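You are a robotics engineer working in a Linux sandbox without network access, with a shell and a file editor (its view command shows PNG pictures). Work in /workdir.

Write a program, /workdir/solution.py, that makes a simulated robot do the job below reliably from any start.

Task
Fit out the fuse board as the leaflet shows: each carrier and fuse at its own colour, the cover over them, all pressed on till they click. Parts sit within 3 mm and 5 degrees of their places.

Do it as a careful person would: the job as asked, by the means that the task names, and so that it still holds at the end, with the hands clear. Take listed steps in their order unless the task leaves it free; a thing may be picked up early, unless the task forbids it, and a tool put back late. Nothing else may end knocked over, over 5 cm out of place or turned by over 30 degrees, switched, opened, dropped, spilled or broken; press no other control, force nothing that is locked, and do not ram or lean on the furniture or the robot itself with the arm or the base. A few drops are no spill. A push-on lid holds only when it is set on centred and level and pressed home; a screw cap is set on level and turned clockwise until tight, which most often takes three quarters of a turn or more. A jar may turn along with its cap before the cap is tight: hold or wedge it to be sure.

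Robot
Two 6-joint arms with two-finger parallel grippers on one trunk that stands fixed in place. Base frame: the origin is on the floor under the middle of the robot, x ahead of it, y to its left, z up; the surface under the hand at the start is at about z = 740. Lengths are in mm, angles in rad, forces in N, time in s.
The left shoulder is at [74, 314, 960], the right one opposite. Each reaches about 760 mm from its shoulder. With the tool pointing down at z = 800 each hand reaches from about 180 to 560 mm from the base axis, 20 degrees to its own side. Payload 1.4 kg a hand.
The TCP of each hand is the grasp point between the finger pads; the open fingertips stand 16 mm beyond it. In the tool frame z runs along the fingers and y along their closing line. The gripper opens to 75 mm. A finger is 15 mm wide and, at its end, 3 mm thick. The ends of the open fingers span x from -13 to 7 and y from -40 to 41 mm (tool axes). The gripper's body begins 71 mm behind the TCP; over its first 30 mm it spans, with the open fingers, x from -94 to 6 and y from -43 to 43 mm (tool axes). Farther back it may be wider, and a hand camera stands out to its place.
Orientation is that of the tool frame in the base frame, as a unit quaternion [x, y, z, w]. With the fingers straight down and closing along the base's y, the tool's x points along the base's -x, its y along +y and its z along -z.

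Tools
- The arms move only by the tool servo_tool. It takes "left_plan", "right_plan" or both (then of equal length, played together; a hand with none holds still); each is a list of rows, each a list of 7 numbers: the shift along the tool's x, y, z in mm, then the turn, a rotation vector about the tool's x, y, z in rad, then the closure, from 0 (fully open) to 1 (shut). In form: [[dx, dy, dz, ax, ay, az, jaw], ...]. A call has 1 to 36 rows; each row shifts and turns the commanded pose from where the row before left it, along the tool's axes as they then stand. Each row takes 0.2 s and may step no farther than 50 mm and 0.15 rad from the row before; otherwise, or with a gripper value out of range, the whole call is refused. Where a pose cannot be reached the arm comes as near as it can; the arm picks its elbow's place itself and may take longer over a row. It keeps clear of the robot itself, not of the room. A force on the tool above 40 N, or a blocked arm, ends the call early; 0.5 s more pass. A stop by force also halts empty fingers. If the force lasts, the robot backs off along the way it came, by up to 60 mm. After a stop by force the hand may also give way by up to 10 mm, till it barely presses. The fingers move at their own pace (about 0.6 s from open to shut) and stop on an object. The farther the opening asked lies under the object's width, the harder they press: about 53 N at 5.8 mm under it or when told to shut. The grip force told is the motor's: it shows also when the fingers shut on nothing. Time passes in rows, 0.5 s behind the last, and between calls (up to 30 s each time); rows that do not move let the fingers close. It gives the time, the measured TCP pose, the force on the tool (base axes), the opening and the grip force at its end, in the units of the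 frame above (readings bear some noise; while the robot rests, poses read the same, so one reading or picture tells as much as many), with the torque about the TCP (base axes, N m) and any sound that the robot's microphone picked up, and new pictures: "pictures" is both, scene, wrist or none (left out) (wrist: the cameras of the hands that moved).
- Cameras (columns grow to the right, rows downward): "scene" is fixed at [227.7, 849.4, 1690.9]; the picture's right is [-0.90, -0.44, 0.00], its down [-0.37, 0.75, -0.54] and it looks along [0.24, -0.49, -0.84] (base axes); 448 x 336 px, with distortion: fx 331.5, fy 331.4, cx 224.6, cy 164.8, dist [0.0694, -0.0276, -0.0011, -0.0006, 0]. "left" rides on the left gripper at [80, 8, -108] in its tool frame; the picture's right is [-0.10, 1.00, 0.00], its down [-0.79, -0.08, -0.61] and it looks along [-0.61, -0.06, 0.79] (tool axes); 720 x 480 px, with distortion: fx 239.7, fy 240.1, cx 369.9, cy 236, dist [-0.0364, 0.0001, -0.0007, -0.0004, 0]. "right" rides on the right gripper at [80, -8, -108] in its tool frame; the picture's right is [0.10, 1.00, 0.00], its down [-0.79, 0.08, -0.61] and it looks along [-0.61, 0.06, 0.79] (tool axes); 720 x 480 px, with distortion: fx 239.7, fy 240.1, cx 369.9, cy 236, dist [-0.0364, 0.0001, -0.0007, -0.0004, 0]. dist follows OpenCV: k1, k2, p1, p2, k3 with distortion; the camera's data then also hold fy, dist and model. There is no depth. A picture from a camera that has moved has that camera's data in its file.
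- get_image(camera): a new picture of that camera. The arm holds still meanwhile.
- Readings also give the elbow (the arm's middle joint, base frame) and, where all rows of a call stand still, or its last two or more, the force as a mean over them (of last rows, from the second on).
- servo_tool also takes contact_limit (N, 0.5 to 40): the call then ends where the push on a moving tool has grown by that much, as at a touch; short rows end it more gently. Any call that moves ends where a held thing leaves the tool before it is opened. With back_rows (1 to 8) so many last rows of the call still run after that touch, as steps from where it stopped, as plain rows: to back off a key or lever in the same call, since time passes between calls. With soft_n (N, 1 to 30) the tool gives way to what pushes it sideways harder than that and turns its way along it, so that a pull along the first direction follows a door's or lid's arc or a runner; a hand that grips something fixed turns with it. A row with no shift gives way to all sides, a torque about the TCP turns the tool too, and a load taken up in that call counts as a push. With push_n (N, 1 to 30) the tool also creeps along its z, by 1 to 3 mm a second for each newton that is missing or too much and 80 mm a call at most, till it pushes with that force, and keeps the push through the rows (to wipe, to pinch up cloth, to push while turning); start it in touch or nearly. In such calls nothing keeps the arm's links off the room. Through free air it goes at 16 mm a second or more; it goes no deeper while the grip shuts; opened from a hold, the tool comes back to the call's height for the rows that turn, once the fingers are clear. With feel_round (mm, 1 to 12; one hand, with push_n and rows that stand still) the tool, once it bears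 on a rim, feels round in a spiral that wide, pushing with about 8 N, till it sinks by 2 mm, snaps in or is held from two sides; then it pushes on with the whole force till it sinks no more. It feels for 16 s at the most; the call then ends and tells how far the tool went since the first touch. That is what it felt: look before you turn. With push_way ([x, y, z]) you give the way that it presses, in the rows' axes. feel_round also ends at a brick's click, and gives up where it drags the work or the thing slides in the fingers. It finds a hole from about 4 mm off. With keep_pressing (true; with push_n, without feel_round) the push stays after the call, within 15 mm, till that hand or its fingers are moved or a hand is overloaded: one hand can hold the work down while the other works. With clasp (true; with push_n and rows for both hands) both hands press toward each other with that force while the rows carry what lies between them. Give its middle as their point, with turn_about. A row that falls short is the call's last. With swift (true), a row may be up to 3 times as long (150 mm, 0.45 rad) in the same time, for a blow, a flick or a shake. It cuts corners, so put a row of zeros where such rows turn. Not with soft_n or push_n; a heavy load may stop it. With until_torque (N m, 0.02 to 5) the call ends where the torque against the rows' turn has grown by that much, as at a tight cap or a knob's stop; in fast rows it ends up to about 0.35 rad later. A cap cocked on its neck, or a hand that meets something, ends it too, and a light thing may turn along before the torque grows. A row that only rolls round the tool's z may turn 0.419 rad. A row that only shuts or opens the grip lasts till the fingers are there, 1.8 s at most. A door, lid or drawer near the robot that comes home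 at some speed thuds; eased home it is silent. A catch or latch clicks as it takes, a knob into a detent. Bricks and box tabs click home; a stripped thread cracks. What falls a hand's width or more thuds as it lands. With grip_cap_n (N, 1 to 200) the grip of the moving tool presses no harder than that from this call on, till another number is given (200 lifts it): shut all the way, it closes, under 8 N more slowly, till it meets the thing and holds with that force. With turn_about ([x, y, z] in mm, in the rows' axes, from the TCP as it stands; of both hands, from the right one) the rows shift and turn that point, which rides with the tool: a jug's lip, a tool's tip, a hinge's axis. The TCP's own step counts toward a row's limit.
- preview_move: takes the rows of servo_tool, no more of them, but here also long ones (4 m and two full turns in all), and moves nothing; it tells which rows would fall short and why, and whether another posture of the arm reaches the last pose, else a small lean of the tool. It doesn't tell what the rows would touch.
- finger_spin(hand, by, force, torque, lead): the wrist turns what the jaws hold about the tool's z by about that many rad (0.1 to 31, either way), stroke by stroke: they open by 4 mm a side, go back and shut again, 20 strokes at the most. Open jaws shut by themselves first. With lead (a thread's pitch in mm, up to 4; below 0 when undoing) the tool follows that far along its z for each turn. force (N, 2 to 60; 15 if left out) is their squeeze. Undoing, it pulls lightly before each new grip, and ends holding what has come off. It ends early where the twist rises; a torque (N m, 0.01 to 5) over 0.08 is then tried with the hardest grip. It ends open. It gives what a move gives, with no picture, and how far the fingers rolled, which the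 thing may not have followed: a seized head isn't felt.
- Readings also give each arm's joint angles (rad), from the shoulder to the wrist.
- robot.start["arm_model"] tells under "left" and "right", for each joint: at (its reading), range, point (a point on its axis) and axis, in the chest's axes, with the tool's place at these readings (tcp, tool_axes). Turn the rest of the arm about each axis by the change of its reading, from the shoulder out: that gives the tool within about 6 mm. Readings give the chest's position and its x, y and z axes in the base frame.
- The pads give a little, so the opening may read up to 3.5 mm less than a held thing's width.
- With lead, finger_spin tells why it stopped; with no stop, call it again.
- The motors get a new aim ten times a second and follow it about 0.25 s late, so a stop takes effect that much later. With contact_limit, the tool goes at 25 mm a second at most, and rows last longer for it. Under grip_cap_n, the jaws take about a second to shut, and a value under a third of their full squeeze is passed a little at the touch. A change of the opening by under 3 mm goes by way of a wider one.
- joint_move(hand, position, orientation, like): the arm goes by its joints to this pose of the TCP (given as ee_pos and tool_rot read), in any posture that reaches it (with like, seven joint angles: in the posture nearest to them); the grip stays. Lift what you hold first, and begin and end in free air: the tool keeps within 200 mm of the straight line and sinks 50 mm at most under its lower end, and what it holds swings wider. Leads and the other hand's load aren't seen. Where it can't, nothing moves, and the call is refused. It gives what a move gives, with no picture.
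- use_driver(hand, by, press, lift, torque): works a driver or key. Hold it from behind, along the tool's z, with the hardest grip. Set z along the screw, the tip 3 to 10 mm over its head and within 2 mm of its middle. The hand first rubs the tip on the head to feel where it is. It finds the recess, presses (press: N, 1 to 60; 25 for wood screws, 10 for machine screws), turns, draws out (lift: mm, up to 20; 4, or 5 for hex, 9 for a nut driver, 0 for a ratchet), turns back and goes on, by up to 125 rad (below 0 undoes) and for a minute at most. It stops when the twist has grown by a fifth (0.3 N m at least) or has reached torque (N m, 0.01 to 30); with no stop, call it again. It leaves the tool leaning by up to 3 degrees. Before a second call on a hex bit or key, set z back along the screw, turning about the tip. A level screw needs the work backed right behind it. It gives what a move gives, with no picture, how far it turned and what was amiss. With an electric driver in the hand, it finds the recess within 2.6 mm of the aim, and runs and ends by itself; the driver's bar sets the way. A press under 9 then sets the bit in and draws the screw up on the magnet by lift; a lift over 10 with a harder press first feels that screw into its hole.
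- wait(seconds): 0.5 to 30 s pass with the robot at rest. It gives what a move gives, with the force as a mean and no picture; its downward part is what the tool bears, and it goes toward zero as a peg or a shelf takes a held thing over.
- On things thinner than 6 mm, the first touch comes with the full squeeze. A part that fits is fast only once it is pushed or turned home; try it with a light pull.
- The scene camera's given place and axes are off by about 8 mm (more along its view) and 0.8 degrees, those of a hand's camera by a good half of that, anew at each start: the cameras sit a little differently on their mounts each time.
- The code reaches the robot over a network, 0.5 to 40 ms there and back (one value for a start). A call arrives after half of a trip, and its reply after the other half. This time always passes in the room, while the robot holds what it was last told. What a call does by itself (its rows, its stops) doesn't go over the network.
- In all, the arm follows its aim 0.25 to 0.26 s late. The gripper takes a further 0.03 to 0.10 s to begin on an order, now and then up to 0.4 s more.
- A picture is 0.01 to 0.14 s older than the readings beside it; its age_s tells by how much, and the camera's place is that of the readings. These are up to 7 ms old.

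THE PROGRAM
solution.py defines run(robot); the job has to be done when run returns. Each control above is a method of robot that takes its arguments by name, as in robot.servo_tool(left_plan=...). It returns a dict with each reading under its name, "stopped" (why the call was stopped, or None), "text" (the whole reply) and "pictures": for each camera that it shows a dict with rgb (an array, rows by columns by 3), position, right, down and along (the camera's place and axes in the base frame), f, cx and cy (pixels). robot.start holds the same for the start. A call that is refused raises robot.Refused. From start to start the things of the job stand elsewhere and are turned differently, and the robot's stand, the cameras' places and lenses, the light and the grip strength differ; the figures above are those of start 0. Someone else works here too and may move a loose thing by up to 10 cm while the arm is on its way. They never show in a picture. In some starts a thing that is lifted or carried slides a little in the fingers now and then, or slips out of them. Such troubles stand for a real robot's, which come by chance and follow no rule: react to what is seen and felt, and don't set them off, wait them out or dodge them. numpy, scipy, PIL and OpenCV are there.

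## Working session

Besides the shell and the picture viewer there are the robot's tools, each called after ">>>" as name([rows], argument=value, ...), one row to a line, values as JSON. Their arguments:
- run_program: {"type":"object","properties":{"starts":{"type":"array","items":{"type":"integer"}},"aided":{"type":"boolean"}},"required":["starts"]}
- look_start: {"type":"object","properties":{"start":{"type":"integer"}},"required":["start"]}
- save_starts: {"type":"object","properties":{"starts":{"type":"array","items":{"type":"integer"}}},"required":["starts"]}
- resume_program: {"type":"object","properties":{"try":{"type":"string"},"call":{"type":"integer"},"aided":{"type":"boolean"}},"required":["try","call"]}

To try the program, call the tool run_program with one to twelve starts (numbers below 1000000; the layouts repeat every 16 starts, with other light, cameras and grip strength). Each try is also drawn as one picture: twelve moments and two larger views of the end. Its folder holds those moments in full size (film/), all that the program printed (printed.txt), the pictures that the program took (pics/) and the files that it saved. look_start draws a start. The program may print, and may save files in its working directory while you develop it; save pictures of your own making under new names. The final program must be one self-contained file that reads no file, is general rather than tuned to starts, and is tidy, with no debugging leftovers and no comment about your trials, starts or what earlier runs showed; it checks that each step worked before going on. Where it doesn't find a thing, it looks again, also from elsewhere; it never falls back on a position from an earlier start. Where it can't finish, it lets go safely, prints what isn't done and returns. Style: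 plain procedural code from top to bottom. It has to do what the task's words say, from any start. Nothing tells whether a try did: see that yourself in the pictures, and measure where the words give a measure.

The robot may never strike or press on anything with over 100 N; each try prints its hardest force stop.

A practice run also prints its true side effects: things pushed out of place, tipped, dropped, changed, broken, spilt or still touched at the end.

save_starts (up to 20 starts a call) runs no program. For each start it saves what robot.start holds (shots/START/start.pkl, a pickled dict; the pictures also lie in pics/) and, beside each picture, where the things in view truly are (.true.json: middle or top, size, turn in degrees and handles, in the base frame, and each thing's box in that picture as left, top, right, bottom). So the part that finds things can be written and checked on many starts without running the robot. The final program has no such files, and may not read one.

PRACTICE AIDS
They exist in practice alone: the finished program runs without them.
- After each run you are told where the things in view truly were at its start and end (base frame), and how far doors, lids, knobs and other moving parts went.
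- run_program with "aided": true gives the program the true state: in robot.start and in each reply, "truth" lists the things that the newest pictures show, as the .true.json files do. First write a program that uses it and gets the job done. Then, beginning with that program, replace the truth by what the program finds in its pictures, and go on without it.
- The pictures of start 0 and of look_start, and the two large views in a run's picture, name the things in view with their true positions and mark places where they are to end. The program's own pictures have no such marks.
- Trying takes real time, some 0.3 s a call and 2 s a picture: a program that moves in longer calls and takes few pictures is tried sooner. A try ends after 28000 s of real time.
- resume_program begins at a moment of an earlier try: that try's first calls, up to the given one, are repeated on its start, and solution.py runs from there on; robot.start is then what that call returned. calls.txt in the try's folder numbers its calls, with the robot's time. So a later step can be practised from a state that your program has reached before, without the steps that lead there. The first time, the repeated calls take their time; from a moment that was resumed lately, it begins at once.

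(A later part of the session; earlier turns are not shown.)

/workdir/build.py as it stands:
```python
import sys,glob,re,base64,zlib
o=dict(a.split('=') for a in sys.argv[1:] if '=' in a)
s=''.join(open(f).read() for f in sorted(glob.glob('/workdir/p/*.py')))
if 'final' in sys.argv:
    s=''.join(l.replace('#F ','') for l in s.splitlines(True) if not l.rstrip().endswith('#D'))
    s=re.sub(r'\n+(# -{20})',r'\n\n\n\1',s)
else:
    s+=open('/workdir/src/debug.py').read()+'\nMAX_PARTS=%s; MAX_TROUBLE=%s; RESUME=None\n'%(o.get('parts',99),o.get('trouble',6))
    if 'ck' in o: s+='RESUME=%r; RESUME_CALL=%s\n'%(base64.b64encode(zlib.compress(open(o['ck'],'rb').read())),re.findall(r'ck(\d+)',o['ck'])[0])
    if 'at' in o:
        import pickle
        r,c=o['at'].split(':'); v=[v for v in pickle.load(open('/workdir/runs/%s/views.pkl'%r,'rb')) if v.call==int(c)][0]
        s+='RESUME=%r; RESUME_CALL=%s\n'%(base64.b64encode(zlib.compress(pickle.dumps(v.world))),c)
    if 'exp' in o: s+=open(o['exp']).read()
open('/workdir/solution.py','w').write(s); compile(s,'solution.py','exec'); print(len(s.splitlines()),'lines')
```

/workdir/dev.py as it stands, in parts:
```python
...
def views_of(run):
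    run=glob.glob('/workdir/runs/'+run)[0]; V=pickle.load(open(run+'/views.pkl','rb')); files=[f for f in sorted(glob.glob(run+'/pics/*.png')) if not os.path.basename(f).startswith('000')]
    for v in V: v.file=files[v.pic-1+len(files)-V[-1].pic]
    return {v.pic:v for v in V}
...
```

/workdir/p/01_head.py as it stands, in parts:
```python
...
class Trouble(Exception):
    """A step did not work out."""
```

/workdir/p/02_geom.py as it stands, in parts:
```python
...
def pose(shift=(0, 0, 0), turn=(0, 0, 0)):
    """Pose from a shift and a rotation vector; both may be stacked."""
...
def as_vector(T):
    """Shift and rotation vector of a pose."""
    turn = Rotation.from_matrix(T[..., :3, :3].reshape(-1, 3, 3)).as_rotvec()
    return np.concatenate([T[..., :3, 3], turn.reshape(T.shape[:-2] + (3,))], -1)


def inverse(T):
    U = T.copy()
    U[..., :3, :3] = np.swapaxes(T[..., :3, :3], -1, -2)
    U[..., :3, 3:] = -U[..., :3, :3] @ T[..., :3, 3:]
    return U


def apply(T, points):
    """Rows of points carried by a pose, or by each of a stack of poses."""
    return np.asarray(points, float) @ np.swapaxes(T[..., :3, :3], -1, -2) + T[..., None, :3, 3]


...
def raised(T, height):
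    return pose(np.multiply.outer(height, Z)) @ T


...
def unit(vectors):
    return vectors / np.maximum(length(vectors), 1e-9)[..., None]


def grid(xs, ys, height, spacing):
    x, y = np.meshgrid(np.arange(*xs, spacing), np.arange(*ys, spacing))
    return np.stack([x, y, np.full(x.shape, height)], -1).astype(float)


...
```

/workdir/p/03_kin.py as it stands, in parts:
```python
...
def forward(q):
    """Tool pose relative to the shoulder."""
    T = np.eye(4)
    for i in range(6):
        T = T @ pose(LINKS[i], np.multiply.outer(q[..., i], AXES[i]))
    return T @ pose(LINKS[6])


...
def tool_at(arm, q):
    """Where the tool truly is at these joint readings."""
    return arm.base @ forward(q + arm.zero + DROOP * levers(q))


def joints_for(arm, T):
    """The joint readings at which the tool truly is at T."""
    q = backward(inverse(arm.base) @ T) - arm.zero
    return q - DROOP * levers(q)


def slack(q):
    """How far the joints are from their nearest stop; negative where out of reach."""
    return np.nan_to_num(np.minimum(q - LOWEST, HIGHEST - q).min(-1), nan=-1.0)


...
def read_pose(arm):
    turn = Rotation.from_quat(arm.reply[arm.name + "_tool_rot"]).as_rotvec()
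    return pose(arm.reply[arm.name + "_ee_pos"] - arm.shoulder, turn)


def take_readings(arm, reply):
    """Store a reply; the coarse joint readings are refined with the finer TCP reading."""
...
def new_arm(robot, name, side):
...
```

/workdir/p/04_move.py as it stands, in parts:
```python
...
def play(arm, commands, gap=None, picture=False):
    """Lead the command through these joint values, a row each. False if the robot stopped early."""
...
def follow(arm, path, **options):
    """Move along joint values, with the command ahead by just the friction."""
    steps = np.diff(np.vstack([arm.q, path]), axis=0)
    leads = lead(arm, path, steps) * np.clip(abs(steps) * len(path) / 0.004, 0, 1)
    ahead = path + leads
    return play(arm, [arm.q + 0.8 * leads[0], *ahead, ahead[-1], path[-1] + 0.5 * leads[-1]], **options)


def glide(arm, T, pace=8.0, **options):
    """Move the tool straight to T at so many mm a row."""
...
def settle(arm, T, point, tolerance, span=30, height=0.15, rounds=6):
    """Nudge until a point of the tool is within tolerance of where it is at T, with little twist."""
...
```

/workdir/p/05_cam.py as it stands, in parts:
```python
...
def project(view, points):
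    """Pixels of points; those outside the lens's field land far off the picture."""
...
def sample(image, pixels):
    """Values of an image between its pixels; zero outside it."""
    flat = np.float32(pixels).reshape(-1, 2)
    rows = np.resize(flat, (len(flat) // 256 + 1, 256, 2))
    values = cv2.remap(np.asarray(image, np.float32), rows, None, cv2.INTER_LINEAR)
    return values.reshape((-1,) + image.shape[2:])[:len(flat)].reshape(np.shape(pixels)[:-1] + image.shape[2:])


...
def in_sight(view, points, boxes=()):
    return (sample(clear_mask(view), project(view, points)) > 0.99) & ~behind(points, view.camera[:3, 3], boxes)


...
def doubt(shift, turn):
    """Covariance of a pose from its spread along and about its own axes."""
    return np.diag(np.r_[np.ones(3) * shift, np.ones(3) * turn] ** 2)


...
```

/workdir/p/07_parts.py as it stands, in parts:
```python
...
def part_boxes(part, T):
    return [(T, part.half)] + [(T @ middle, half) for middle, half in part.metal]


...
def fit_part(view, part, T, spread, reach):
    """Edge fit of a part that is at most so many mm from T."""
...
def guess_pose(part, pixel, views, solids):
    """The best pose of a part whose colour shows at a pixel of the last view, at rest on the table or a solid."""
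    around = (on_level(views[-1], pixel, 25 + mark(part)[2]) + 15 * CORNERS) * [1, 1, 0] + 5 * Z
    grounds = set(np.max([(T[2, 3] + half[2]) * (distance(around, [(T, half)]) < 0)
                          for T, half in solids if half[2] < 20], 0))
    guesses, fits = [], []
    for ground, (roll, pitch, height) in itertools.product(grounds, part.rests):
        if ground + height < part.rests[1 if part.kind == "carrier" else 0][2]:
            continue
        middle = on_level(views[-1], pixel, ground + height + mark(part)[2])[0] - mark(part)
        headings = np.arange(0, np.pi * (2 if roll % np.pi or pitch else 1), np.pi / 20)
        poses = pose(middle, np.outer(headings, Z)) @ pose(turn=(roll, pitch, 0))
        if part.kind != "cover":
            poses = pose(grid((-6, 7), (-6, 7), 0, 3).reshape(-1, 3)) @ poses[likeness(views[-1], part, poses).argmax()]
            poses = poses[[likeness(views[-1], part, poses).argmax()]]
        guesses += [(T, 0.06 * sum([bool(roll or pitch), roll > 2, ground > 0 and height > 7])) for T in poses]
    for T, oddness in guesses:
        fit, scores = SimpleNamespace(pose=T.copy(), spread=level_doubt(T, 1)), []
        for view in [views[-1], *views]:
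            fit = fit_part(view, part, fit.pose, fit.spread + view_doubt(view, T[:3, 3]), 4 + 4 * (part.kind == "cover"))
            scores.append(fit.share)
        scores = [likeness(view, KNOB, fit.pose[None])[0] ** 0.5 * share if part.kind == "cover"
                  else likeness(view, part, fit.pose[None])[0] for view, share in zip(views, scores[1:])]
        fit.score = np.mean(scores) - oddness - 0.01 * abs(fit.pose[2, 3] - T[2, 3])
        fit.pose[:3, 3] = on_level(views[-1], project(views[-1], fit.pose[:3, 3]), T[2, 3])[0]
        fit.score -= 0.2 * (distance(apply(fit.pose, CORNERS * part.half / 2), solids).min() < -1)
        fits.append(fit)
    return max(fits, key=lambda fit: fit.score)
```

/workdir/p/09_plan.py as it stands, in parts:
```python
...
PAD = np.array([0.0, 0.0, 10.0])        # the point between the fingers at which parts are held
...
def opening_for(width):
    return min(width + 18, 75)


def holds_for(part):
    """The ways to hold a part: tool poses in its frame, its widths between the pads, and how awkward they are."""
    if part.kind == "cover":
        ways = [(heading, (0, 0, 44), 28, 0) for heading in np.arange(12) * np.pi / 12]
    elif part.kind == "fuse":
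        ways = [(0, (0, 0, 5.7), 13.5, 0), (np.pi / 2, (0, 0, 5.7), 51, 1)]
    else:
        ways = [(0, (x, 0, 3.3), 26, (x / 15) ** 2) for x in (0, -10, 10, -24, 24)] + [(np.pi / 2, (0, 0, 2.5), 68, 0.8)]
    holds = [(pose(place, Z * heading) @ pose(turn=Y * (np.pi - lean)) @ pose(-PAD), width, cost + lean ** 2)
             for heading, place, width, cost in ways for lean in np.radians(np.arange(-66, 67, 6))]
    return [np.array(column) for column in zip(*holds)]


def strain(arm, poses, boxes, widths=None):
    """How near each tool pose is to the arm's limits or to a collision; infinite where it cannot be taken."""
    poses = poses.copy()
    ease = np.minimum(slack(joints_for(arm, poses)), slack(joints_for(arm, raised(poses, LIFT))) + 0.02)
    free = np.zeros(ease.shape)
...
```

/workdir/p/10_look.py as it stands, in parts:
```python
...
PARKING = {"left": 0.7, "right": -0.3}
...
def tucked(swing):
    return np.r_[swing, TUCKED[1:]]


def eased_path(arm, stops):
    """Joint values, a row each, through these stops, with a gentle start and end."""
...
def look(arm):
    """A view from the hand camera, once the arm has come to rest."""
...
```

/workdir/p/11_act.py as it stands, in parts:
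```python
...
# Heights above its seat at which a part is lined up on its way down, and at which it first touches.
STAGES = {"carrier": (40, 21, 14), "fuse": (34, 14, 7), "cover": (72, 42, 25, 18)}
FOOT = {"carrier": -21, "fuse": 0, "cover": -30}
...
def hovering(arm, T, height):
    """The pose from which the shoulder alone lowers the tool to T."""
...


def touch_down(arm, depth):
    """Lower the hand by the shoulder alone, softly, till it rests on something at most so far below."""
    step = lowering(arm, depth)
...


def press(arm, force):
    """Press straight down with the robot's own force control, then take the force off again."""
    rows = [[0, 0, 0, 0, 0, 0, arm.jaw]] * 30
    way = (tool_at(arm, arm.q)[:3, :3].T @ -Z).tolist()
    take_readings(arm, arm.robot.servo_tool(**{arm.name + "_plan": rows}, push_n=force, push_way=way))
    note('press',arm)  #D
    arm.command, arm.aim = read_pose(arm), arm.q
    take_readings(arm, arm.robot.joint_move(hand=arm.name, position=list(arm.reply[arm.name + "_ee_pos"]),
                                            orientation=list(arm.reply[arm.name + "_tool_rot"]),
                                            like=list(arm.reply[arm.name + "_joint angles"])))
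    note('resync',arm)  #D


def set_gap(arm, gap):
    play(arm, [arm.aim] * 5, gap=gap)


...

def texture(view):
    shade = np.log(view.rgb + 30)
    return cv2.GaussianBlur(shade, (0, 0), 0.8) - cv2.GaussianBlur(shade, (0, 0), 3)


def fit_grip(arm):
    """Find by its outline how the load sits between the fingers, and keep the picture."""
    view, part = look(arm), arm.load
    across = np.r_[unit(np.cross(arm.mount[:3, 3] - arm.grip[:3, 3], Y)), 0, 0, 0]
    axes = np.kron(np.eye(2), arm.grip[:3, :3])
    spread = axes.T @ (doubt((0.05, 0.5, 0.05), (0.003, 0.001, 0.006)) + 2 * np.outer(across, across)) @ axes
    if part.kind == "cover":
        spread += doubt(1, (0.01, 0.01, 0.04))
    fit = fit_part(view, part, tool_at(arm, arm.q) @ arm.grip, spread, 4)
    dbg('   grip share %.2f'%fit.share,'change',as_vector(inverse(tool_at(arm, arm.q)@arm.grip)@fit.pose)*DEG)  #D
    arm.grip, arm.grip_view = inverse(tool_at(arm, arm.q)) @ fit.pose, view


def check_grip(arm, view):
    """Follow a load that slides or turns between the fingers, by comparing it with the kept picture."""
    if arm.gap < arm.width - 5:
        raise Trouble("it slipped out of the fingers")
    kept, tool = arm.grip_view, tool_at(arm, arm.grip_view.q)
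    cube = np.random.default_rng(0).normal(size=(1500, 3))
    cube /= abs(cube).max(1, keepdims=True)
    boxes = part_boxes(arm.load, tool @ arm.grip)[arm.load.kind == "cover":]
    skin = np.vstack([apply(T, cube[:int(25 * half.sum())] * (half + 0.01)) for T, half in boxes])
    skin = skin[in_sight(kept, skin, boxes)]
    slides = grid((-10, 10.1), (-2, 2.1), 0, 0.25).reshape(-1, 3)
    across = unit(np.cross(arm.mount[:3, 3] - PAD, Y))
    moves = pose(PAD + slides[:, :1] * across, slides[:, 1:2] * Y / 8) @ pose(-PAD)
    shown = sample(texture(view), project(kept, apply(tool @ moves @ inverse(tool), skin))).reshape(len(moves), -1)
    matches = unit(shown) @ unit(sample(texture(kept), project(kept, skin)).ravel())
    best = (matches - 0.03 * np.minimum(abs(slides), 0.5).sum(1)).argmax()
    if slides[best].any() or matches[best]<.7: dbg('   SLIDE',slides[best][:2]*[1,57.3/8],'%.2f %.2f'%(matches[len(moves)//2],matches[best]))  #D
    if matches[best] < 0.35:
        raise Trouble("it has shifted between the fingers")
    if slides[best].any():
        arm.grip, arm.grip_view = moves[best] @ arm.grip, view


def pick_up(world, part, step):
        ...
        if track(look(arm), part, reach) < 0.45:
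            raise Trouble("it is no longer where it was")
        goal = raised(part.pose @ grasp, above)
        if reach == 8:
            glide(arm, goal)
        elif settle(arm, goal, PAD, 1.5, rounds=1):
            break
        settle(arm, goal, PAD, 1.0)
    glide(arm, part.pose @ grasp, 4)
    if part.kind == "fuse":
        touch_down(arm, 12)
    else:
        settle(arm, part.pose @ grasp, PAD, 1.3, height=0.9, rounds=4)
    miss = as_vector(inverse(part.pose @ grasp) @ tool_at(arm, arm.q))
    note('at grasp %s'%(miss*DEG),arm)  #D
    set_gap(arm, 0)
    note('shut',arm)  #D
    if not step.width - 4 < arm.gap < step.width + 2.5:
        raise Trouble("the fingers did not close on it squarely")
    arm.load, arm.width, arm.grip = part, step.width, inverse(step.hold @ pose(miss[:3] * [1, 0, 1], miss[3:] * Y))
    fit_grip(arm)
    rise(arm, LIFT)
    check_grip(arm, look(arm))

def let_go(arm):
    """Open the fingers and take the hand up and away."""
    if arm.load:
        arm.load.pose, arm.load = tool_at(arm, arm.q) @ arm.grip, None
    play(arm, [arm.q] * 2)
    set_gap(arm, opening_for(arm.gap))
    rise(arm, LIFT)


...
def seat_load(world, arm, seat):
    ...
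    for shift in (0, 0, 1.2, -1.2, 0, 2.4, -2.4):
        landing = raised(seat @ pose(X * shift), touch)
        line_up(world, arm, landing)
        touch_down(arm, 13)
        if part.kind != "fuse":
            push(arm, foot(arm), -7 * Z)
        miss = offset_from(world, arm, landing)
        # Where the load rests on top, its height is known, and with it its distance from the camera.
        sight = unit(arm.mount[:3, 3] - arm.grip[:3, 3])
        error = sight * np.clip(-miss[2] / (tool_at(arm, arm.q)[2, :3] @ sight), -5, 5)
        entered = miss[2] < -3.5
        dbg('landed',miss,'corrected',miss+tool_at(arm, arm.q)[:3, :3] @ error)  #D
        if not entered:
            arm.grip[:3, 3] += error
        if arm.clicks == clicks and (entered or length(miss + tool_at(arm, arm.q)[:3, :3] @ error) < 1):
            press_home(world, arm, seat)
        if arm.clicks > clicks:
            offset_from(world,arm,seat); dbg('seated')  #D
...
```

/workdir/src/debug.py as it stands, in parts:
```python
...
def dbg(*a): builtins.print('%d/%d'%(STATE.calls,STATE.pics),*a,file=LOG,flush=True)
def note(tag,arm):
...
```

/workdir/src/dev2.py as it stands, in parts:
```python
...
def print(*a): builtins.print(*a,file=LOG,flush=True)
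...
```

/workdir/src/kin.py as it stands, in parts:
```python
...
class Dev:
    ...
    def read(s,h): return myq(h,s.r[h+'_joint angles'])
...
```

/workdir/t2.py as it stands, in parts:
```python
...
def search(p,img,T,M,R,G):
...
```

View /workdir/v/a.png

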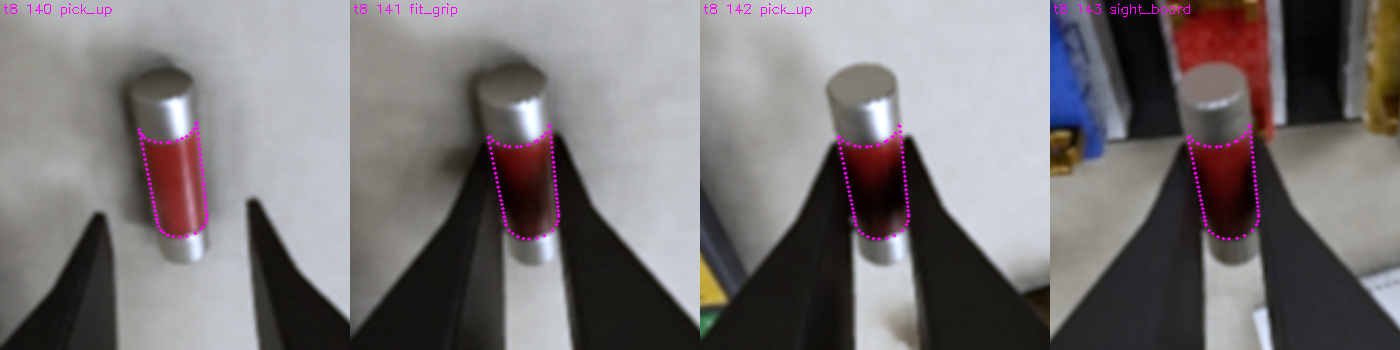

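```bash
cd /workdir && cat > ed.py <<'E'
import glob
def rep(old,new):
    hits=[(f,open(f).read()) for f in sorted(glob.glob('/workdir/p/*.py'))+['/workdir/src/debug.py']]
    hits=[(f,s) for f,s in hits if old in s]
    assert len(hits)==1 and hits[0][1].count(old)==1,(len(hits),old[:70])
    open(hits[0][0],'w').write(hits[0][1].replace(old,new))
def fun(name,new):
    "replace a whole top-level function"
    import re
    for f in sorted(glob.glob('/workdir/p/*.py')):
        s=open(f).read(); m=re.search(r'^def %s\(.*?(?=\n\n\n|\n*\Z)'%name,s,re.S|re.M)
        if m: open(f,'w').write((s[:m.start()]+new.strip('\n')+s[m.end():]) if new else s[:m.start()]+s[m.end():].lstrip('\n')); return
    assert 0,name
E
cat > e1.py <<'E'
from ed import *
fun('press','''
def press(arm, force):
    """Press straight down with the robot's own force control, then make the command meet the readings again."""
    rows = [[0, 0, 0, 0, 0, 0, arm.jaw]] * 30
    way = (tool_at(arm, arm.q)[:3, :3].T @ -Z).tolist()
    take_readings(arm, arm.robot.servo_tool(**{arm.name + "_plan": rows}, push_n=force, push_way=way))
    note('press',arm)  #D
    for _ in range(3):
        position, orientation, like = (list(arm.reply[arm.name + key]) for key in ("_ee_pos", "_tool_rot", "_joint angles"))
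        arm.command, arm.aim = read_pose(arm), arm.q
        take_readings(arm, arm.robot.joint_move(hand=arm.name, position=position, orientation=orientation, like=like))
        note('resync',arm)  #D
        if abs(arm.q - arm.aim).max() < 0.002:
            break
''')
rep("ground > 0 and height > 7]","ground > 0 and height > part.half[2]]")
fun('texture','''
def texture(view):
    shade = np.log(view.rgb + 30)
    shade -= 0.6 * shade.mean(2, keepdims=True)
    return cv2.GaussianBlur(shade, (0, 0), 0.8) - cv2.GaussianBlur(shade, (0, 0), 3)


def skin(view, part, T):
    """Points on those faces of a part that the view shows and that do not mirror their surroundings."""
    if part.kind == "fuse":
        return apply(T, grid((-19, 19), (-2.5, 2.6), 6.3, 0.5).reshape(-1, 3))
    cube = np.random.default_rng(0).normal(size=(1500, 3))
    cube /= abs(cube).max(1, keepdims=True)
    boxes = part_boxes(part, T)[part.kind == "cover":]
    points = np.vstack([apply(middle, cube[:int(25 * half.sum())] * (half + 0.01)) for middle, half in boxes])
    return points[in_sight(view, points, boxes)]
''')
fun('fit_grip','''
def fit_grip(arm):
    """Find by its outline how far along the load the fingers have closed, and keep the picture."""
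    view, part = look(arm), arm.load
    along = np.r_[unit(np.cross(tool_at(arm, arm.q)[2, :3], Y)), 0, 0, 0]
    axes = np.kron(np.eye(2), arm.grip[:3, :3])
    spread = axes.T @ (doubt((0.05, 0.5, 0.05), (0.003, 0.001, 0.006)) + 3 * np.outer(along, along)) @ axes
    if part.kind == "cover":
        spread += doubt(1, (0.01, 0.01, 0.04))
    fit = fit_part(view, part, tool_at(arm, arm.q) @ arm.grip, spread, 4)
    dbg('   grip share %.2f'%fit.share,'change',as_vector(inverse(tool_at(arm, arm.q)@arm.grip)@fit.pose)*DEG)  #D
    arm.grip, arm.grip_view = inverse(tool_at(arm, arm.q)) @ fit.pose, view
''')
fun('check_grip','''
def check_grip(arm, view):
    """Follow a load that slides or turns between the fingers, by comparing it with the kept picture."""
    if arm.gap < arm.width - 5:
        raise Trouble("it slipped out of the fingers")
    kept, tool = arm.grip_view, tool_at(arm, arm.grip_view.q)
    slides = grid((-10, 10.1), (-2, 2.1), 0, 0.25).reshape(-1, 3)
    across = unit(np.cross(arm.mount[:3, 3] - PAD, Y))
    moves = pose(PAD + slides[:, :1] * across, slides[:, 1:2] * Y / 8) @ pose(-PAD)
    pixels = project(kept, apply(tool @ moves @ inverse(tool), skin(kept, arm.load, tool @ arm.grip)))
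    now, before = sample(texture(view), pixels), sample(texture(kept), pixels[len(moves) // 2])
    matches = unit((now - now.mean(1, keepdims=True)).reshape(len(moves), -1)) @ unit((before - before.mean(0)).ravel())
    best = (matches - 0.1 * np.minimum(abs(slides), 0.25).sum(1)).argmax()
    if slides[best].any() or matches[best]<.7: dbg('   SLIDE',slides[best][:2]*[1,57.3/8],'%.2f %.2f'%(matches[len(moves)//2],matches[best]))  #D
    if matches[best] < 0.35:
        raise Trouble("it has shifted between the fingers")
    if slides[best].any():
        arm.grip, arm.grip_view = moves[best] @ arm.grip, view
''')
fun('holds_for','''
def holds_for(part):
    """The ways to hold a part: tool poses in its frame, its widths between the pads, and how awkward they are."""
    if part.kind == "cover":
        ways = [(heading, (0, 0, 44), 28, 0) for heading in np.arange(12) * np.pi / 12]
    elif part.kind == "fuse":
        ground = -7 if part.pose[2, 3] < 10 else -3
        ways = [(0, (0, 0, ground), 13.5, 0), (0, (-4, 0, ground), 13.5, 0.1), (np.pi / 2, (0, 0, ground), 51, 1)]
    else:
        ways = [(0, (x, 0, 3.3), 26, (x / 15) ** 2) for x in (0, -10, 10, -24, 24)] + [(np.pi / 2, (0, 0, 2.5), 68, 0.8)]
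    holds = []
    for (heading, place, width, cost), lean in itertools.product(ways, np.radians(np.arange(-66, 67, 6))):
        on_tiptoe = (6 * np.cos(lean) + 5.4 * abs(np.sin(lean))) * (part.kind == "fuse")
        holds.append((pose(place + Z * on_tiptoe, Z * heading) @ pose(turn=Y * (np.pi - lean)) @ pose(-PAD),
                      width, cost + lean ** 2))
    return [np.array(column) for column in zip(*holds)]
''')
rep('''    glide(arm, part.pose @ grasp, 4)
    if part.kind == "fuse":
        touch_down(arm, 12)
    else:
        settle(arm, part.pose @ grasp, PAD, 1.3, height=0.9, rounds=4)
    miss = as_vector(inverse(part.pose @ grasp) @ tool_at(arm, arm.q))
    note('at grasp %s'%(miss*DEG),arm)  #D
''','''    goal = part.pose @ grasp
    if part.kind == "fuse":
        glide(arm, hovering(arm, goal, 4), 4)
        touch_down(arm, 6 + tool_at(arm, arm.q)[2, 3] - goal[2, 3])
        dbg('   touched at %.1f'%(apply(tool_at(arm, arm.q) - goal, [PAD])[0, 2]))  #D
        goal = raised(goal, apply(tool_at(arm, arm.q) - goal, [PAD])[0, 2])
    else:
        glide(arm, goal, 4)
        settle(arm, goal, PAD, 1.3, height=0.9, rounds=4)
    miss = as_vector(inverse(goal) @ tool_at(arm, arm.q))
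    note('at grasp %s'%(miss*DEG),arm)  #D
''')
rep('''    play(arm, [arm.q] * 2)
    set_gap(arm, opening_for(arm.gap))
''','''    play(arm, [arm.q] * 2)
    for gap in (arm.gap + 4, opening_for(arm.gap)):
        set_gap(arm, gap)
''')
rep('"fuse": (34, 14, 7)','"fuse": (34, 14, 6.5)')
rep("arm.mount[:3, 3] - arm.grip[:3, 3])\n        error","arm.mount[:3, 3] - arm.grip[:3, 3])\n        error")
E
python3 e1.py && python3 build.py trouble=1 ck=runs/030_start8/ck174.pkl
```

```text
1515 lines
```

>>> resume_program(try="030_start8", call=174, aided=true)

```text
start 8: the program ran to its end; ended at 1270 s after 716 calls; force stops 0; side effects: fb fuse1 is still touched; picture: runs/031_start8/film.png
truly, at the start (base frame, mm): slate fuse board middle [477.0, 240.0, 758.0], turned -116.0 degrees; green fuse carrier middle [377.0, 486.0, 769.0], turned -97.0 degrees; green fuse middle [365.0, -5.0, 757.0], turned -90.0 degrees; yellow fuse carrier middle [516.0, 558.0, 761.0], turned -76.0 degrees; yellow fuse middle [262.0, -114.0, 747.0], turned 53.0 degrees; red fuse carrier middle [370.0, 426.0, 769.0], turned -97.0 degrees; red fuse middle [270.0, 145.0, 747.0], turned -102.0 degrees; blue fuse carrier middle [385.0, 545.0, 769.0], turned -97.0 degrees; blue fuse middle [275.0, 61.0, 747.0], turned 45.0 degrees; clear fuse cover middle [510.0, -34.0, 783.0], turned -72.0 degrees; fuse holder middle [365.0, -30.0, 747.0], turned -90.0 degrees; carrier holder middle [381.0, 515.0, 751.0], turned -97.0 degrees
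truly, at the end (base frame, mm): slate fuse board middle [477.0, 240.0, 758.0], turned -116.0 degrees; green fuse carrier middle [521.0, 308.0, 784.0], turned -116.0 degrees; green fuse middle [522.0, 308.0, 804.0], turned -116.0 degrees; yellow fuse carrier middle [498.0, 260.0, 784.0], turned -116.0 degrees; yellow fuse middle [483.0, 264.0, 849.0], turned 63.0 degrees; red fuse carrier middle [474.0, 212.0, 784.0], turned -116.0 degrees; red fuse middle [270.0, 145.0, 747.0], turned -102.0 degrees; blue fuse carrier middle [450.0, 163.0, 784.0], turned -116.0 degrees; blue fuse middle [275.0, 61.0, 747.0], turned 45.0 degrees; clear fuse cover middle [510.0, -34.0, 783.0], turned -72.0 degrees; carrier holder middle [381.0, 515.0, 751.0], turned -97.0 degrees; leaflet middle [765.0, 321.0, 873.0], turned -94.0 degrees; fuse holder middle [365.0, -30.0, 747.0], turned -90.0 degrees
yellow fuse: it did not click home; looking again
yellow fuse: it did not click home; looking again
```

```bash
cd /workdir; grep -v "nudge\|track" runs/031_start8/dev.txt | sed 's/board [0-9]* .*//' | tr -s ' ' | cut -c1-130 | head -75; grep -c nudge runs/031_start8/dev.txt; grep nudge runs/031_start8/dev.txt | head -40 | tr -s ' '
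```

```text
174/0 #### checkpoint green fuse real 252 cpu 1
178/2 == green fuse [364.4 -1.3 17. ] tilt 0 score [0.82] left lean 12 width 14 x 0 cost 0.6 seat roll 8
186/5 touched at -0.6
186/5 at grasp [ 0. 0.2 -0. -0.2 0.2 0. ] pad [365.5 -0.5 20.4] F [-4.5, 5.6, 6.4] gap 31.7 
187/5 shut pad [365.7 -0.5 20.4] F [-4.2, 4.8, 6.0] gap 12.6 
188/6 grip share 0.69 change [-0.6 0.1 -0. 0. 0. -0. ]
193/9 off seat [-0.1 -0.5 32.4 -0. 0.2 0.1] true [ 2.5 -0.6 32. ] yaw 0 tilt 1 
195/10 off seat [ 0.9 -0.1 14.5 0.1 -0. 0.1] true [ 3.4 -0.2 14. ] yaw 0 tilt 1 
201/11 off seat [ 0.7 1.1 11.3 0.4 0.2 -1.6] true [ 2.9 0.7 10. ] yaw -2 tilt 1 
204/13 off seat [ 1.5 0.6 11.3 0.2 0. -0.5] true [ 3.8 1.2 10. ] yaw -1 tilt 1 
206/14 SLIDE [-0.2 0. ] 0.88 0.91
206/14 off seat [ 0.6 0.2 6.8 0.1 0.7 -0.4] true [2. 0.3 6. ] yaw 0 tilt 1 
206/14 landed [ 0.6 -0.1 0.3] corrected [ 0.8 -0.2 0. ]
207/14 >> servo_tool snap
207/14 push pad [519.6 310.4 65.6] F [-6.9, 0.6, 14.9] gap 12.6 snap 
208/15 off seat [-0.1 0.1 0.5 -0.2 1.3 -0.5] true [ 1.1 -0.2 0. ] yaw 0 tilt 2 
208/15 seated
212/15 #### checkpoint yellow fuse real 357 cpu 3
217/17 == yellow fuse [ 258.8 -113.2 7. ] tilt 0 score [0.81] left lean 12 width 14 x 0 cost 0.6 seat roll 8
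227/20 touched at 3.7
227/20 at grasp [ 2.7 2.2 -0.6 -1.5 0.9 0.6] pad [ 261.9 -104.8 10.7] F [-3.0, 6.0, 1.9] gap 31.4 ["left hand out of reach, approa
228/20 shut pad [ 262.2 -104.7 10.7] F [-3.4, 6.2, 1.4] gap 12.2 
229/21 grip share 0.58 change [-3.9 0.1 -0. 0. -0. -0. ]
233/23 off seat [ 2.6 -1.9 47. -0.3 -0.9 0.1] true [10. -0.8 41. ] yaw 0 tilt 7 
235/24 off seat [ 1.7 -1. 28.1 0.2 -0.9 -0. ] true [ 8.7 -0.3 22. ] yaw 0 tilt 7 
242/25 off seat [-1.3 0.9 17.1 0.3 1. -1.7] true [ 5.5 1.5 11. ] yaw -2 tilt 7 
250/27 off seat [ 0.8 0.2 17.2 -0.2 1.6 -0. ] true [ 6.9 1. 10. ] yaw 0 tilt 7 
257/28 off seat [ 1.4 -0.5 20.1 -0.7 2. -1.1] true [ 8.2 0.6 13. ] yaw -1 tilt 7 
264/29 off seat [ 0.1 0.3 19. -0.6 2.9 -1.5] true [ 6.9 1. 12. ] yaw -2 tilt 8 
272/30 off seat [-1.9 -1.2 15.3 -1.1 3.9 -0.4] true [ 4.2 -0.3 8. ] yaw 0 tilt 8 
272/30 landed [-2.3 -0.3 8.9] corrected [ 0.7 -1.6 5.1]
273/31 off seat [ 1.3 -1.1 11.5 -1.1 3.9 -0.4] true [ 4.2 -0.3 8. ] yaw 0 tilt 8 
275/32 off seat [ 2.1 -0.1 27.2 0. -0.9 -0.3] true [ 6. 0.6 24. ] yaw 0 tilt 8 
282/33 off seat [-0.2 1.3 15.6 0.1 0.6 -1.7] true [ 3.3 1.5 12. ] yaw -2 tilt 8 
289/34 off seat [-1.2 -1.2 16. -0.6 0.8 -0.5] true [ 1.9 -0.3 13. ] yaw -1 tilt 8 
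297/36 off seat [ 0.6 -0.4 17.1 -0.4 0.4 -0.9] true [ 3.7 0.6 14. ] yaw -1 tilt 8 
304/37 off seat [ 1.6 0.9 20.6 -0.3 0.8 -1.2] true [ 5.5 1.5 17. ] yaw -1 tilt 8 
312/38 off seat [-2.9 -0.7 17.5 -0.9 2.5 -1.1] true [ 0.6 0.2 14. ] yaw -1 tilt 8 
312/38 landed [-2.9 0.7 11. ] corrected [ 0.1 -0.7 7.3]
313/39 off seat [ 0.4 -0.6 13.8 -1. 2.5 -1.1] true [ 0.6 0.2 14. ] yaw -1 tilt 8 
315/40 off seat [ 2.7 0.8 27. 0.4 -0.8 0.2] true [ 2.4 1.1 27. ] yaw 0 tilt 9 
323/42 off seat [ 0.7 0.5 20.9 0. 0.6 -0.5] true [ 1.1 1.5 21. ] yaw -1 tilt 8 
330/43 off seat [ 0.7 -1. 18.2 -0.6 0.9 -0.2] true [ 1. -0.7 19. ] yaw 0 tilt 8 
337/44 off seat [ 1.7 0.1 17.7 -0.6 1.4 -1.3] true [ 1.5 0.6 18. ] yaw -1 tilt 8 
344/45 off seat [ 1.2 -0.2 19.9 -0.7 1.6 -1. ] true [ 1.5 0.6 20. ] yaw -1 tilt 8 
352/46 off seat [-2.4 -1.2 16. -1.1 2.9 -1.4] true [-2.1 -1.1 16. ] yaw -1 tilt 8 
352/46 landed [-3.7 0.5 9.5] corrected [-0.7 -0.9 5.8]
353/47 off seat [ 1. -1.1 12.3 -1.1 2.9 -1.4] true [-2.1 -1.1 16. ] yaw -1 tilt 8 
355/48 off seat [ 0.8 -0.3 24.8 0.3 -0.5 0.1] true [-2.5 -0.2 29. ] yaw 0 tilt 8 
363/50 off seat [-1.9 1. 19.5 0.4 0.9 -0.3] true [-5.2 0.7 23. ] yaw 0 tilt 9 
370/51 off seat [-1. -0.5 18.1 -0.2 1.2 0.3] true [-4.8 -0.2 22. ] yaw 0 tilt 8 
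377/52 off seat [-1.6 -0. 19.1 -0.2 1.6 -0.6] true [-5.2 0.7 23. ] yaw -1 tilt 8 
385/54 off seat [-2. 1.2 20.1 -0.2 2.6 -0.7] true [-5.6 1.6 24. ] yaw -1 tilt 9 
394/56 SLIDE [0. 1.8] 0.87 0.90
394/56 off seat [-4.9 -1.7 13.8 -1.1 5.8 0.3] true [-7.5 -1.5 18. ] yaw 0 tilt 9 
394/56 landed [-4.1 0.1 7.3] corrected [-1.1 -1.1 3.5]
396/58 off seat [-1.6 -1.5 9.9 -1.1 5.8 0.3] true [-7.5 -1.5 18. ] yaw 0 tilt 9 
398/59 off seat [ 2.2 -0.6 26.4 0.1 -0.8 -0. ] true [-4.8 -0.2 34. ] yaw 0 tilt 8 
406/61 off seat [ 0. 1.4 19.7 0.4 0.9 -1.1] true [-6.5 1.1 27. ] yaw -1 tilt 9 
414/63 off seat [ 0.7 0.4 20.2 -0.3 1.6 -0.3] true [-6.1 0.2 28. ] yaw 0 tilt 8 
421/64 off seat [ 1.4 0.6 20. -0.5 2. -0.3] true [-5.2 0.7 28. ] yaw 0 tilt 8 
429/66 off seat [ 0.1 0.6 20.5 -0.5 2.5 -1.3] true [-6.5 1.1 28. ] yaw -1 tilt 8 
438/68 off seat [-4. -1.2 13.1 -1.1 4.2 -1. ] true [-10.1 -0.6 21. ] yaw -1 tilt 8 
438/68 landed [-4.1 0.7 6.7] corrected [-1.1 -0.8 2.9]
439/69 off seat [-0.6 -1.1 9.4 -1.1 4.2 -1. ] true [-10.1 -0.6 21. ] yaw -1 tilt 8 
441/70 off seat [ 3.1 -0.6 26.8 0.1 -0.7 -0. ] true [-7. -0.2 38. ] yaw 0 tilt 8 
449/72 off seat [ 1.3 0.6 16.5 0.4 0.6 -0.7] true [-8.8 1.2 28. ] yaw -1 tilt 8 
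457/74 off seat [ 1.7 0.6 19. 0.3 0.6 -0.6] true [-8.3 0.3 30. ] yaw -1 tilt 8 
464/75 off seat [ 2.3 -0.5 17.3 -0.3 1.1 0.4] true [-7.9 -0.6 29. ] yaw 0 tilt 8 
472/77 off seat [ 2.5 -0.1 20.2 -0.2 1.2 -0.4] true [-7. -0.2 31. ] yaw -1 tilt 8 
480/78 off seat [-0.8 -1.4 14.5 -0.6 2.6 -0.6] true [-11. -1. 26.] yaw -1 tilt 8 
480/78 landed [-3.5 0.2 8. ] corrected [-0.3 -1.2 4.4]
481/79 off seat [ 2.6 -1.3 10.9 -0.6 2.6 -0.6] true [-11. -1. 26.] yaw -1 tilt 8 
483/80 off seat [ 2.8 -1.2 26.4 0.3 -0.6 -0.1] true [-11. -1. 41.] yaw 0 tilt 9 
491/82 off seat [-1.8 1.5 21.3 0.8 1.6 0.4] true [-15.5 1.2 36. ] yaw 0 tilt 9 
458
183/4 nudge [ 0. -0. 0. 5.4 3.6 3.5] [ 1.3 -0.3 -1.2 6. 2.5 3. ] [ 0. 0. 0. 14.7 13.6 11.7]
196/10 nudge [ 0. 7.2 0. -6.2 0. 9.8] [-0.9 8.1 -0.9 -9.4 -2.4 10.1] [ 0. 32.5 0. -18.4 0. 12. ]
197/10 nudge [0. 0. 0. 3.8 0. 0. ] [-0.7 0.3 -0.2 7.6 0.3 -0. ] [ 0. 0. 0. 15.3 0. 0. ]
198/10 nudge [ 0. 0. 0. -2.7 0. 8.2] [-0.6 -0.1 -0.1 -1. 0.2 6. ] [ 0. 0. 0. -16.8 0. 11.8]
199/10 nudge [ 0. 0. 0. 0. 0. 10.9] [ 0. -0.9 0.3 0.7 -0.1 12. ] [ 0. 0. 0. 0. 0. 12.9]
200/10 nudge [ 0. 0. 0. -1.8 0. 0. ] [-0.2 -0.1 -0.2 -0.1 0.1 -0. ] [ 0. 0. 0. -17.7 0. 0. ]
202/11 nudge [ 0. -0. 0. -2.4 0. -16.4] [ 1.4 -0.5 0.5 -3.2 1.4 -17.9] [ 0. 0. 0. -18.5 0. -14.3]
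223/19 nudge [ 0. 0. 0. 4.8 -13.2 0. ] [ -2.4 -0.6 -0.4 0.9 -11.2 -0. ] [ 0. 0. 0. 13.3 -13.8 0. ]
224/19 nudge [ 0. -0. 0. 4.4 -8.4 0. ] [ 0.4 0.1 0.1 2. -8.4 -0.1] [ 0. 0. 0. 14.8 -14.8 0. ]
236/24 nudge [ 0. 40.2 0. -19.1 0. 27.9] [-0.3 28.3 -2.3 1.6 2.1 26. ] [ 0. 30.7 0. -18.2 0. 12.4]
237/24 nudge [ 0. 13.2 0. -19.1 -4.9 0. ] [-0.4 -0.3 -0.9 0.2 -1.9 -0. ] [ 0. 32.4 0. -19.4 -14.8 0. ]
238/24 nudge [ 0. 14.1 0. -18.5 -4. 0. ] [-0.6 0.3 -4.9 1.9 -2.1 -0. ] [ 0. 33.9 0. -20.9 -16.3 0. ]
239/24 nudge [ 0. 16.5 0. -15.4 -3.5 0. ] [-0.1 -0. -3.4 3.7 0.1 0. ] [ 0. 35.4 0. -21.9 -17.2 0. ]
240/24 nudge [ 0. 18.4 0. -15.6 -3.9 0. ] [-0.5 1.9 -5.1 4.9 0.2 -0. ] [ 0. 37. 0. -21.9 -18.7 0. ]
241/24 nudge [ 0. 19.4 0. -15.2 -5.4 0. ] [-0.6 5.2 0.1 2. -4.8 -0.1] [ 0. 37.1 0. -21.9 -20.2 0. ]
243/25 nudge [ 0. 13. 0. -18.3 0. -27.7] [ -0.6 -0.3 -0.6 -0.4 0.2 -30. ] [ 0. 37.1 0. -21.8 0. -13.5]
244/25 nudge [ 0. 13.7 0. -17.1 0. 5.3] [ 0.4 1.1 -5.3 2.1 -0.1 2. ] [ 0. 37.1 0. -21.8 0. 13.3]
245/25 nudge [ 0. 15.4 0. -14.1 0. 0. ] [ 1.2 -0.2 -3.6 2.5 1.5 0.1] [ 0. 37.2 0. -21.9 0. 0. ]
246/25 nudge [ 0. 17.4 0. -13.2 0. -5.4] [-1.6 0. -1.3 2.7 -2.1 -7. ] [ 0. 37.2 0. -21.9 0. -12.3]
247/25 nudge [ 0. 18.3 0. -14.2 0. 7.5] [ 0.6 3.6 -17.8 11.5 0.5 4.9] [ 0. 37.2 0. -21.9 0. 14.8]
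248/25 nudge [ 0. 24.3 0. -7.6 0. 0. ] [-0.1 13.9 -4. 2.1 0. -0. ] [ 0. 37.3 0. -21.9 0. 0. ]
251/27 nudge [ 0. 13. 0. -10.2 0. 1.7] [-0.2 0.9 -4.9 6.6 0.1 2. ] [ 0. 37.4 0. -21.7 0. 16.1]
252/27 nudge [ 0. 14.9 0. -11.6 0. 1.8] [ 0.1 0.4 -3.6 6.8 -0.1 2. ] [ 0. 37.4 0. -21.7 0. 16. ]
253/27 nudge [ 0. 16.5 0. -14.6 0. 0. ] [ 0.9 0.2 -6. 4.9 1.7 0.1] [ 0. 37.4 0. -21.7 0. 0. ]
254/27 nudge [ 0. 19.4 0. -13.5 0. 0. ] [ 1.6 5.6 -2.7 2.5 -0.2 0. ] [ 0. 37.5 0. -21.7 0. 0. ]
255/27 nudge [ 0. 15. 0. -13.2 4.7 0. ] [-0.8 -0.1 -6. 6. 7.3 -0. ] [ 0. 37.5 0. -21.6 14.2 0. ]
256/27 nudge [ 0. 18.5 0. -12.3 0. 14.5] [-0.5 0.1 -1.2 0.7 0.2 11.9] [ 0. 37.5 0. -21.6 0. 15.9]
258/28 nudge [ 0. 20. 0. -12.4 -4.7 0. ] [-0.8 0.7 -0.2 -0.6 -6. 0. ] [ 0. 37.5 0. -21.6 -20.5 0. ]
259/28 nudge [ 0. 19.5 -0. -11.5 0. 1.7] [ 0.2 1.6 -1.8 1.9 -0. 3. ] [ 0. 37.5 0. -21.6 0. 17.2]
260/28 nudge [ 0. 18.9 0. -11.5 0. 0. ] [-0.3 5.9 -2.9 5.2 0.1 -0. ] [ 0. 37.6 0. -21.6 0. 0. ]
261/28 nudge [ 0. 14.6 0. -13.7 0. 0. ] [ 0.2 -0.6 -7.3 7. -0.1 0. ] [ 0. 37.6 0. -21.5 0. 0. ]
262/28 nudge [ 0. 19.2 0. -13.4 0. 0. ] [-0.7 2.6 -3.3 4.9 0.2 -0.1] [ 0. 37.6 0. -21.6 0. 0. ]
263/28 nudge [ 0. 18.5 0. -14.5 0. 5.9] [ 1.8 2.4 -0.6 0.2 1.7 2.1] [ 0. 37.7 0. -21.5 0. 16.5]
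265/29 nudge [ 0. 16.8 0. -15.1 0. -8.2] [ 0.3 0.3 -0.8 -0.9 -0.1 -11.9] [ 0. 37.7 0. -21.5 0. -11.5]
266/29 nudge [ 0. 16.9 0. -13.7 0. 0. ] [-0.5 -0.3 0. -0.8 -0.2 0. ] [ 0. 37.7 0. -21.5 0. 0. ]
267/29 nudge [ 0. 17.2 0. -12.7 0. 3.4] [-0.3 0. -0.5 3.5 -1.9 2.9] [ 0. 37.7 0. -21.5 0. 18. ]
268/29 nudge [ 0. 17.5 0. -15.9 0. -3.2] [ 1.5 0.1 -0.5 1.5 1.8 -4.9] [ 0. 37.7 0. -21.5 0. -10. ]
269/29 nudge [ 0. 17.5 0. -17.3 0. -5.2] [ 0.4 0. -0.1 -2.1 -0.1 -3. ] [ 0. 37.7 0. -21.5 0. -9.2]
270/29 nudge [ 0. 17.5 0. -15.4 0. -6.4] [-1.2 0.2 -5.3 2.5 -1.5 -6.2] [ 0. 37.7 0. -21.5 0. -10.3]
276/32 nudge [ 0. 37.7 0. -16.1 0. 13.7] [-0. 29.4 -0.8 -0.6 -0. 10.9] [ 0. 36.6 0. -22.1 0. 18.3]
```

```bash
cd /workdir && grep "227/20 at grasp" runs/031_start8/dev.txt; grep -h "out of reach" runs/03*/dev.txt | cut -c1-50; sed -n '216,232p' runs/031_start8/calls.txt | cut -c1-300;  python3 -c "
from dev import *
V=views_of('031_start8')
for i in (16,17,18,19,20,21): print(V[i].q, V[i].world.arms[1].q)"; ls runs/031_start8/film
```

```text
227/20 at grasp [ 2.7  2.2 -0.6 -1.5  0.9  0.6] pad [ 261.9 -104.8   10.7] F [-3.0, 6.0, 1.9] gap 31.4   ["left hand out of reach, approached as far as the arm can: row 3 (row 3: the arm would meet the robot's body; short by 5.0 mm and 0.017 rad)"]
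437/128 !! red fuse a pose is out of reach [None, 
227/20 at grasp [ 2.7  2.2 -0.6 -1.5  0.9  0.6] pa
216 432.5 s servo_tool
217 433.2 s servo_tool
218 438.2 s servo_tool
219 445.1 s servo_tool
220 445.9 s servo_tool
221 448.2 s servo_tool
222 448.9 s servo_tool
223 450.1 s servo_tool
224 451.2 s servo_tool
225 451.9 s servo_tool
226 453.4 s servo_tool
227 454.6 s servo_tool
228 456.3 s servo_tool
229 457.0 s servo_tool
230 460.4 s servo_tool
231 461.1 s servo_tool
232 466.6 s servo_tool
[ 0.88  0.27  2.05  0.81  0.   -0.81] [ 0.88  0.27  2.05  0.81  0.   -0.81]
[0.67 0.28 2.05 0.81 0.02 0.59] [0.67 0.28 2.05 0.81 0.02 0.59]
[-1.11  0.84  1.3   0.82 -0.08 -0.46] [-0.3  -0.46  1.76  1.29  0.   -0.01]
[-1.11  0.9   1.34  0.73 -0.08 -0.45] [-0.3  -0.46  1.76  1.29  0.   -0.01]
[-1.11  0.9   1.34  0.73 -0.1  -0.45] [-0.3  -0.46  1.76  1.29  0.   -0.01]
[-1.11  0.92  1.35  0.72 -0.09 -0.45] [-0.3  -0.46  1.76  1.29  0.   -0.01]
00_162s.png
01_200s.png
02_259s.png
03_307s.png
04_362s.png
05_449s.png
06_524s.png
07_646s.png
08_756s.png
09_888s.png
10_1095s.png
11_1270s.png
```

View /workdir/runs/031_start8/film/05_449s.png

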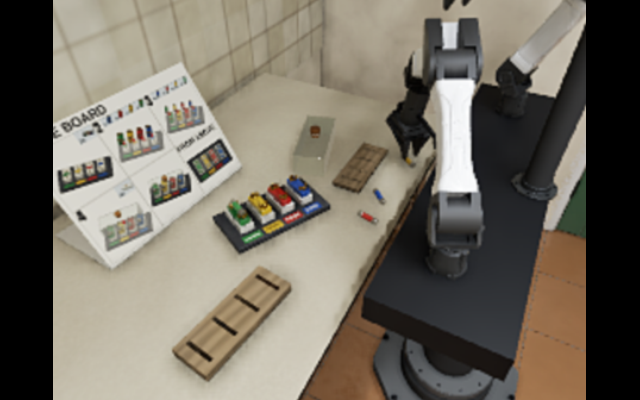

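```bash
cd /workdir && grep nudge runs/030_start8/dev.txt | awk -F/ '$1>232 && $1<262 || $1>355 && $1<385 || $1>424' | tr -s ' ' | head -24; cat > src/x9.py <<'E'

def run(robot):
    arms=[new_arm(robot,"left",1),new_arm(robot,"right",-1)]; out=[]
    for arm in arms: follow(arm, eased_path(arm, np.array([arm.q, tucked(arm.q[0]), tucked(PARKING[arm.name])])), gap=40)
    rng=np.random.default_rng(0)
    for arm in arms:
      n=0
      while n<260:
        p=np.array([rng.uniform(215,330) if n<200 else rng.uniform(250,600),rng.uniform(-250,700),rng.uniform(5,60)])
        h=np.arctan2(*(p-arm.base[:3,3])[1::-1])
        T=pose(p,Z*(h+rng.uniform(-1.9,1.9)))@pose(turn=Y*(np.pi-rng.uniform(-.9,.9)))@pose(-PAD)
        q=joints_for(arm,T)
        if slack(q)<0: continue
        n+=1; C=arm.command; rows=[]
        for t in np.r_[np.linspace(arm.q,tucked(q[0]),4)[1:],np.linspace(tucked(q[0]),q-[0,.3,0,0,0,0],4)[1:],[q]]:
            s=as_vector(inverse(C)@forward(t)); C=forward(t); rows.append([*s,arm.jaw])
        try: r=robot.preview_move(**{arm.name+'_plan':rows})['text']
        except robot.Refused as e: r='REFUSED '+str(e)
        out.append((arm.name,q,r))
    pickle.dump(out,open('prev.pkl','wb'))
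E
python3 build.py exp=src/x9.py
```

```text
238/67 nudge [ 0. -7.2 0. -2.2 0. 8.8] [ 0.2 -3.6 1. -6.2 -0.1 7. ] [ 0. -31.8 0. -17.7 0. 13.6]
239/67 nudge [ 0. -4.2 0. 2.7 0. 0. ] [ 0.4 -4.9 -0.6 3.3 -0.1 0.1] [ 0. -33.3 0. 13.6 0. 0. ]
259/75 nudge [ 0. -0. 0. 2.3 -10.9 0. ] [-0.2 -0.3 -0.6 0.5 -8.9 -0.1] [ 0. 0. 0. 13.7 -13.5 0. ]
361/109 nudge [0. 0. 0. 6.1 5.3 0. ] [-0.6 -0.9 0.3 0.5 2.3 -2.1] [ 0. 0. 0. 10.6 9.6 0. ]
362/109 nudge [ 0. 0. 0. 5.8 0. -4. ] [ 2.1 0.2 -0.3 3.7 1.3 -2.8] [ 0. 0. 0. 12.1 0. -16.3]
374/114 nudge [ 0. 0. 0. -8.3 -4.3 0. ] [ -0. -1.3 0.8 -12.4 -5.1 -0. ] [ 0. 0. 0. -20.8 -22. 0. ]
375/114 nudge [ 0. 0. 0. 2.8 0. -4.6] [-0.3 0.1 -0.4 3.5 0.1 -4. ] [ 0. 0. 0. 13.3 0. -16.9]
376/114 nudge [0. 0. 0. 0. 0. 2.] [-1.3 -0.4 0.5 -0.5 -2.1 0.1] [ 0. 0. 0. 0. 0. 12.3]
377/114 nudge [ 0. 0. 0. 0. -2.1 0. ] [-0.7 0. -0. -0. -3.7 -0.1] [ 0. 0. 0. 0. -21.6 0. ]
378/114 nudge [ 0. 0. 0. 0. 0. -1.6] [-0.4 -0.1 0. 0. 0.1 -3. ] [ 0. 0. 0. 0. 0. -17.2]
379/114 nudge [0. 0. 0. 0. 0. 4.8] [ 0. -0. 0.1 0.1 -0. 2. ] [ 0. 0. 0. 0. 0. 13.3]
381/115 nudge [ 0. 0. 0. 0. 0. -18.4] [ 0.6 -0.2 -0.2 -0.1 -0.3 -19.9] [ 0. 0. 0. 0. 0. -16.5]
382/115 nudge [ 0. 0. 0. 0. 0. -6.3] [ 0.4 -0.1 0.1 0.2 -0.2 -5. ] [ 0. 0. 0. 0. 0. -15.7]
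383/115 nudge [ 0. 0. 0. 0. 0. -5.3] [-0.2 -0.1 -0. 0. 0.1 -5. ] [ 0. 0. 0. 0. 0. -16.4]
384/115 nudge [0. 0. 0. 0. 0. 1.3] [-0. 0.1 -0.1 -0.1 0. 3. ] [ 0. 0. 0. 0. 0. 14.7]
427/124 nudge [ 0. 3.9 0. 17.4 0. -11.8] [ 0.7 9.6 1.4 13.5 -0.3 -9.9] [ 0. 40.9 0. 12. 0. -13.6]
428/124 nudge [ 0. -6.3 0. 3.3 0. -9. ] [ 0.9 -7.8 -0.9 0.6 0.6 -6.2] [ 0. -36.1 0. 13.7 0. -14.5]
429/124 nudge [ 0. -0. 0. 3.1 0. -8.4] [ 1.6 0.1 -0.4 4.3 0.2 -10. ] [ 0. 0. 0. 15. 0. -16.]
430/124 nudge [0. 0. 0. 0. 3.8 0. ] [ 0.8 -1. 1.7 -1.6 2.6 0.1] [ 0. 0. 0. 0. 11.1 0. ]
431/124 nudge [0. 0. 0. 0. 3. 0.] [ 0.2 -0.1 0. 0.1 1.9 0. ] [ 0. 0. 0. 0. 11.7 0. ]
433/125 nudge [ 0. -0. 0. 0. 0. 28.9] [-0.5 -0.1 0.2 0.4 0.2 30.9] [ 0. 0. 0. 0. 0. 15.1]
441/128 nudge [0. 0. 0. 7.4 3.9 0. ] [-0.2 0.2 0.2 6. 0.1 -0. ] [ 0. 0. 0. 14.4 12.2 0. ]
470/139 nudge [ 0. 0. 0. 8.3 -2.1 0. ] [-1. 0. -1.3 7.9 -5.4 -0.2] [ 0. 0. 0. 14. -20.8 0. ]
1534 lines
```

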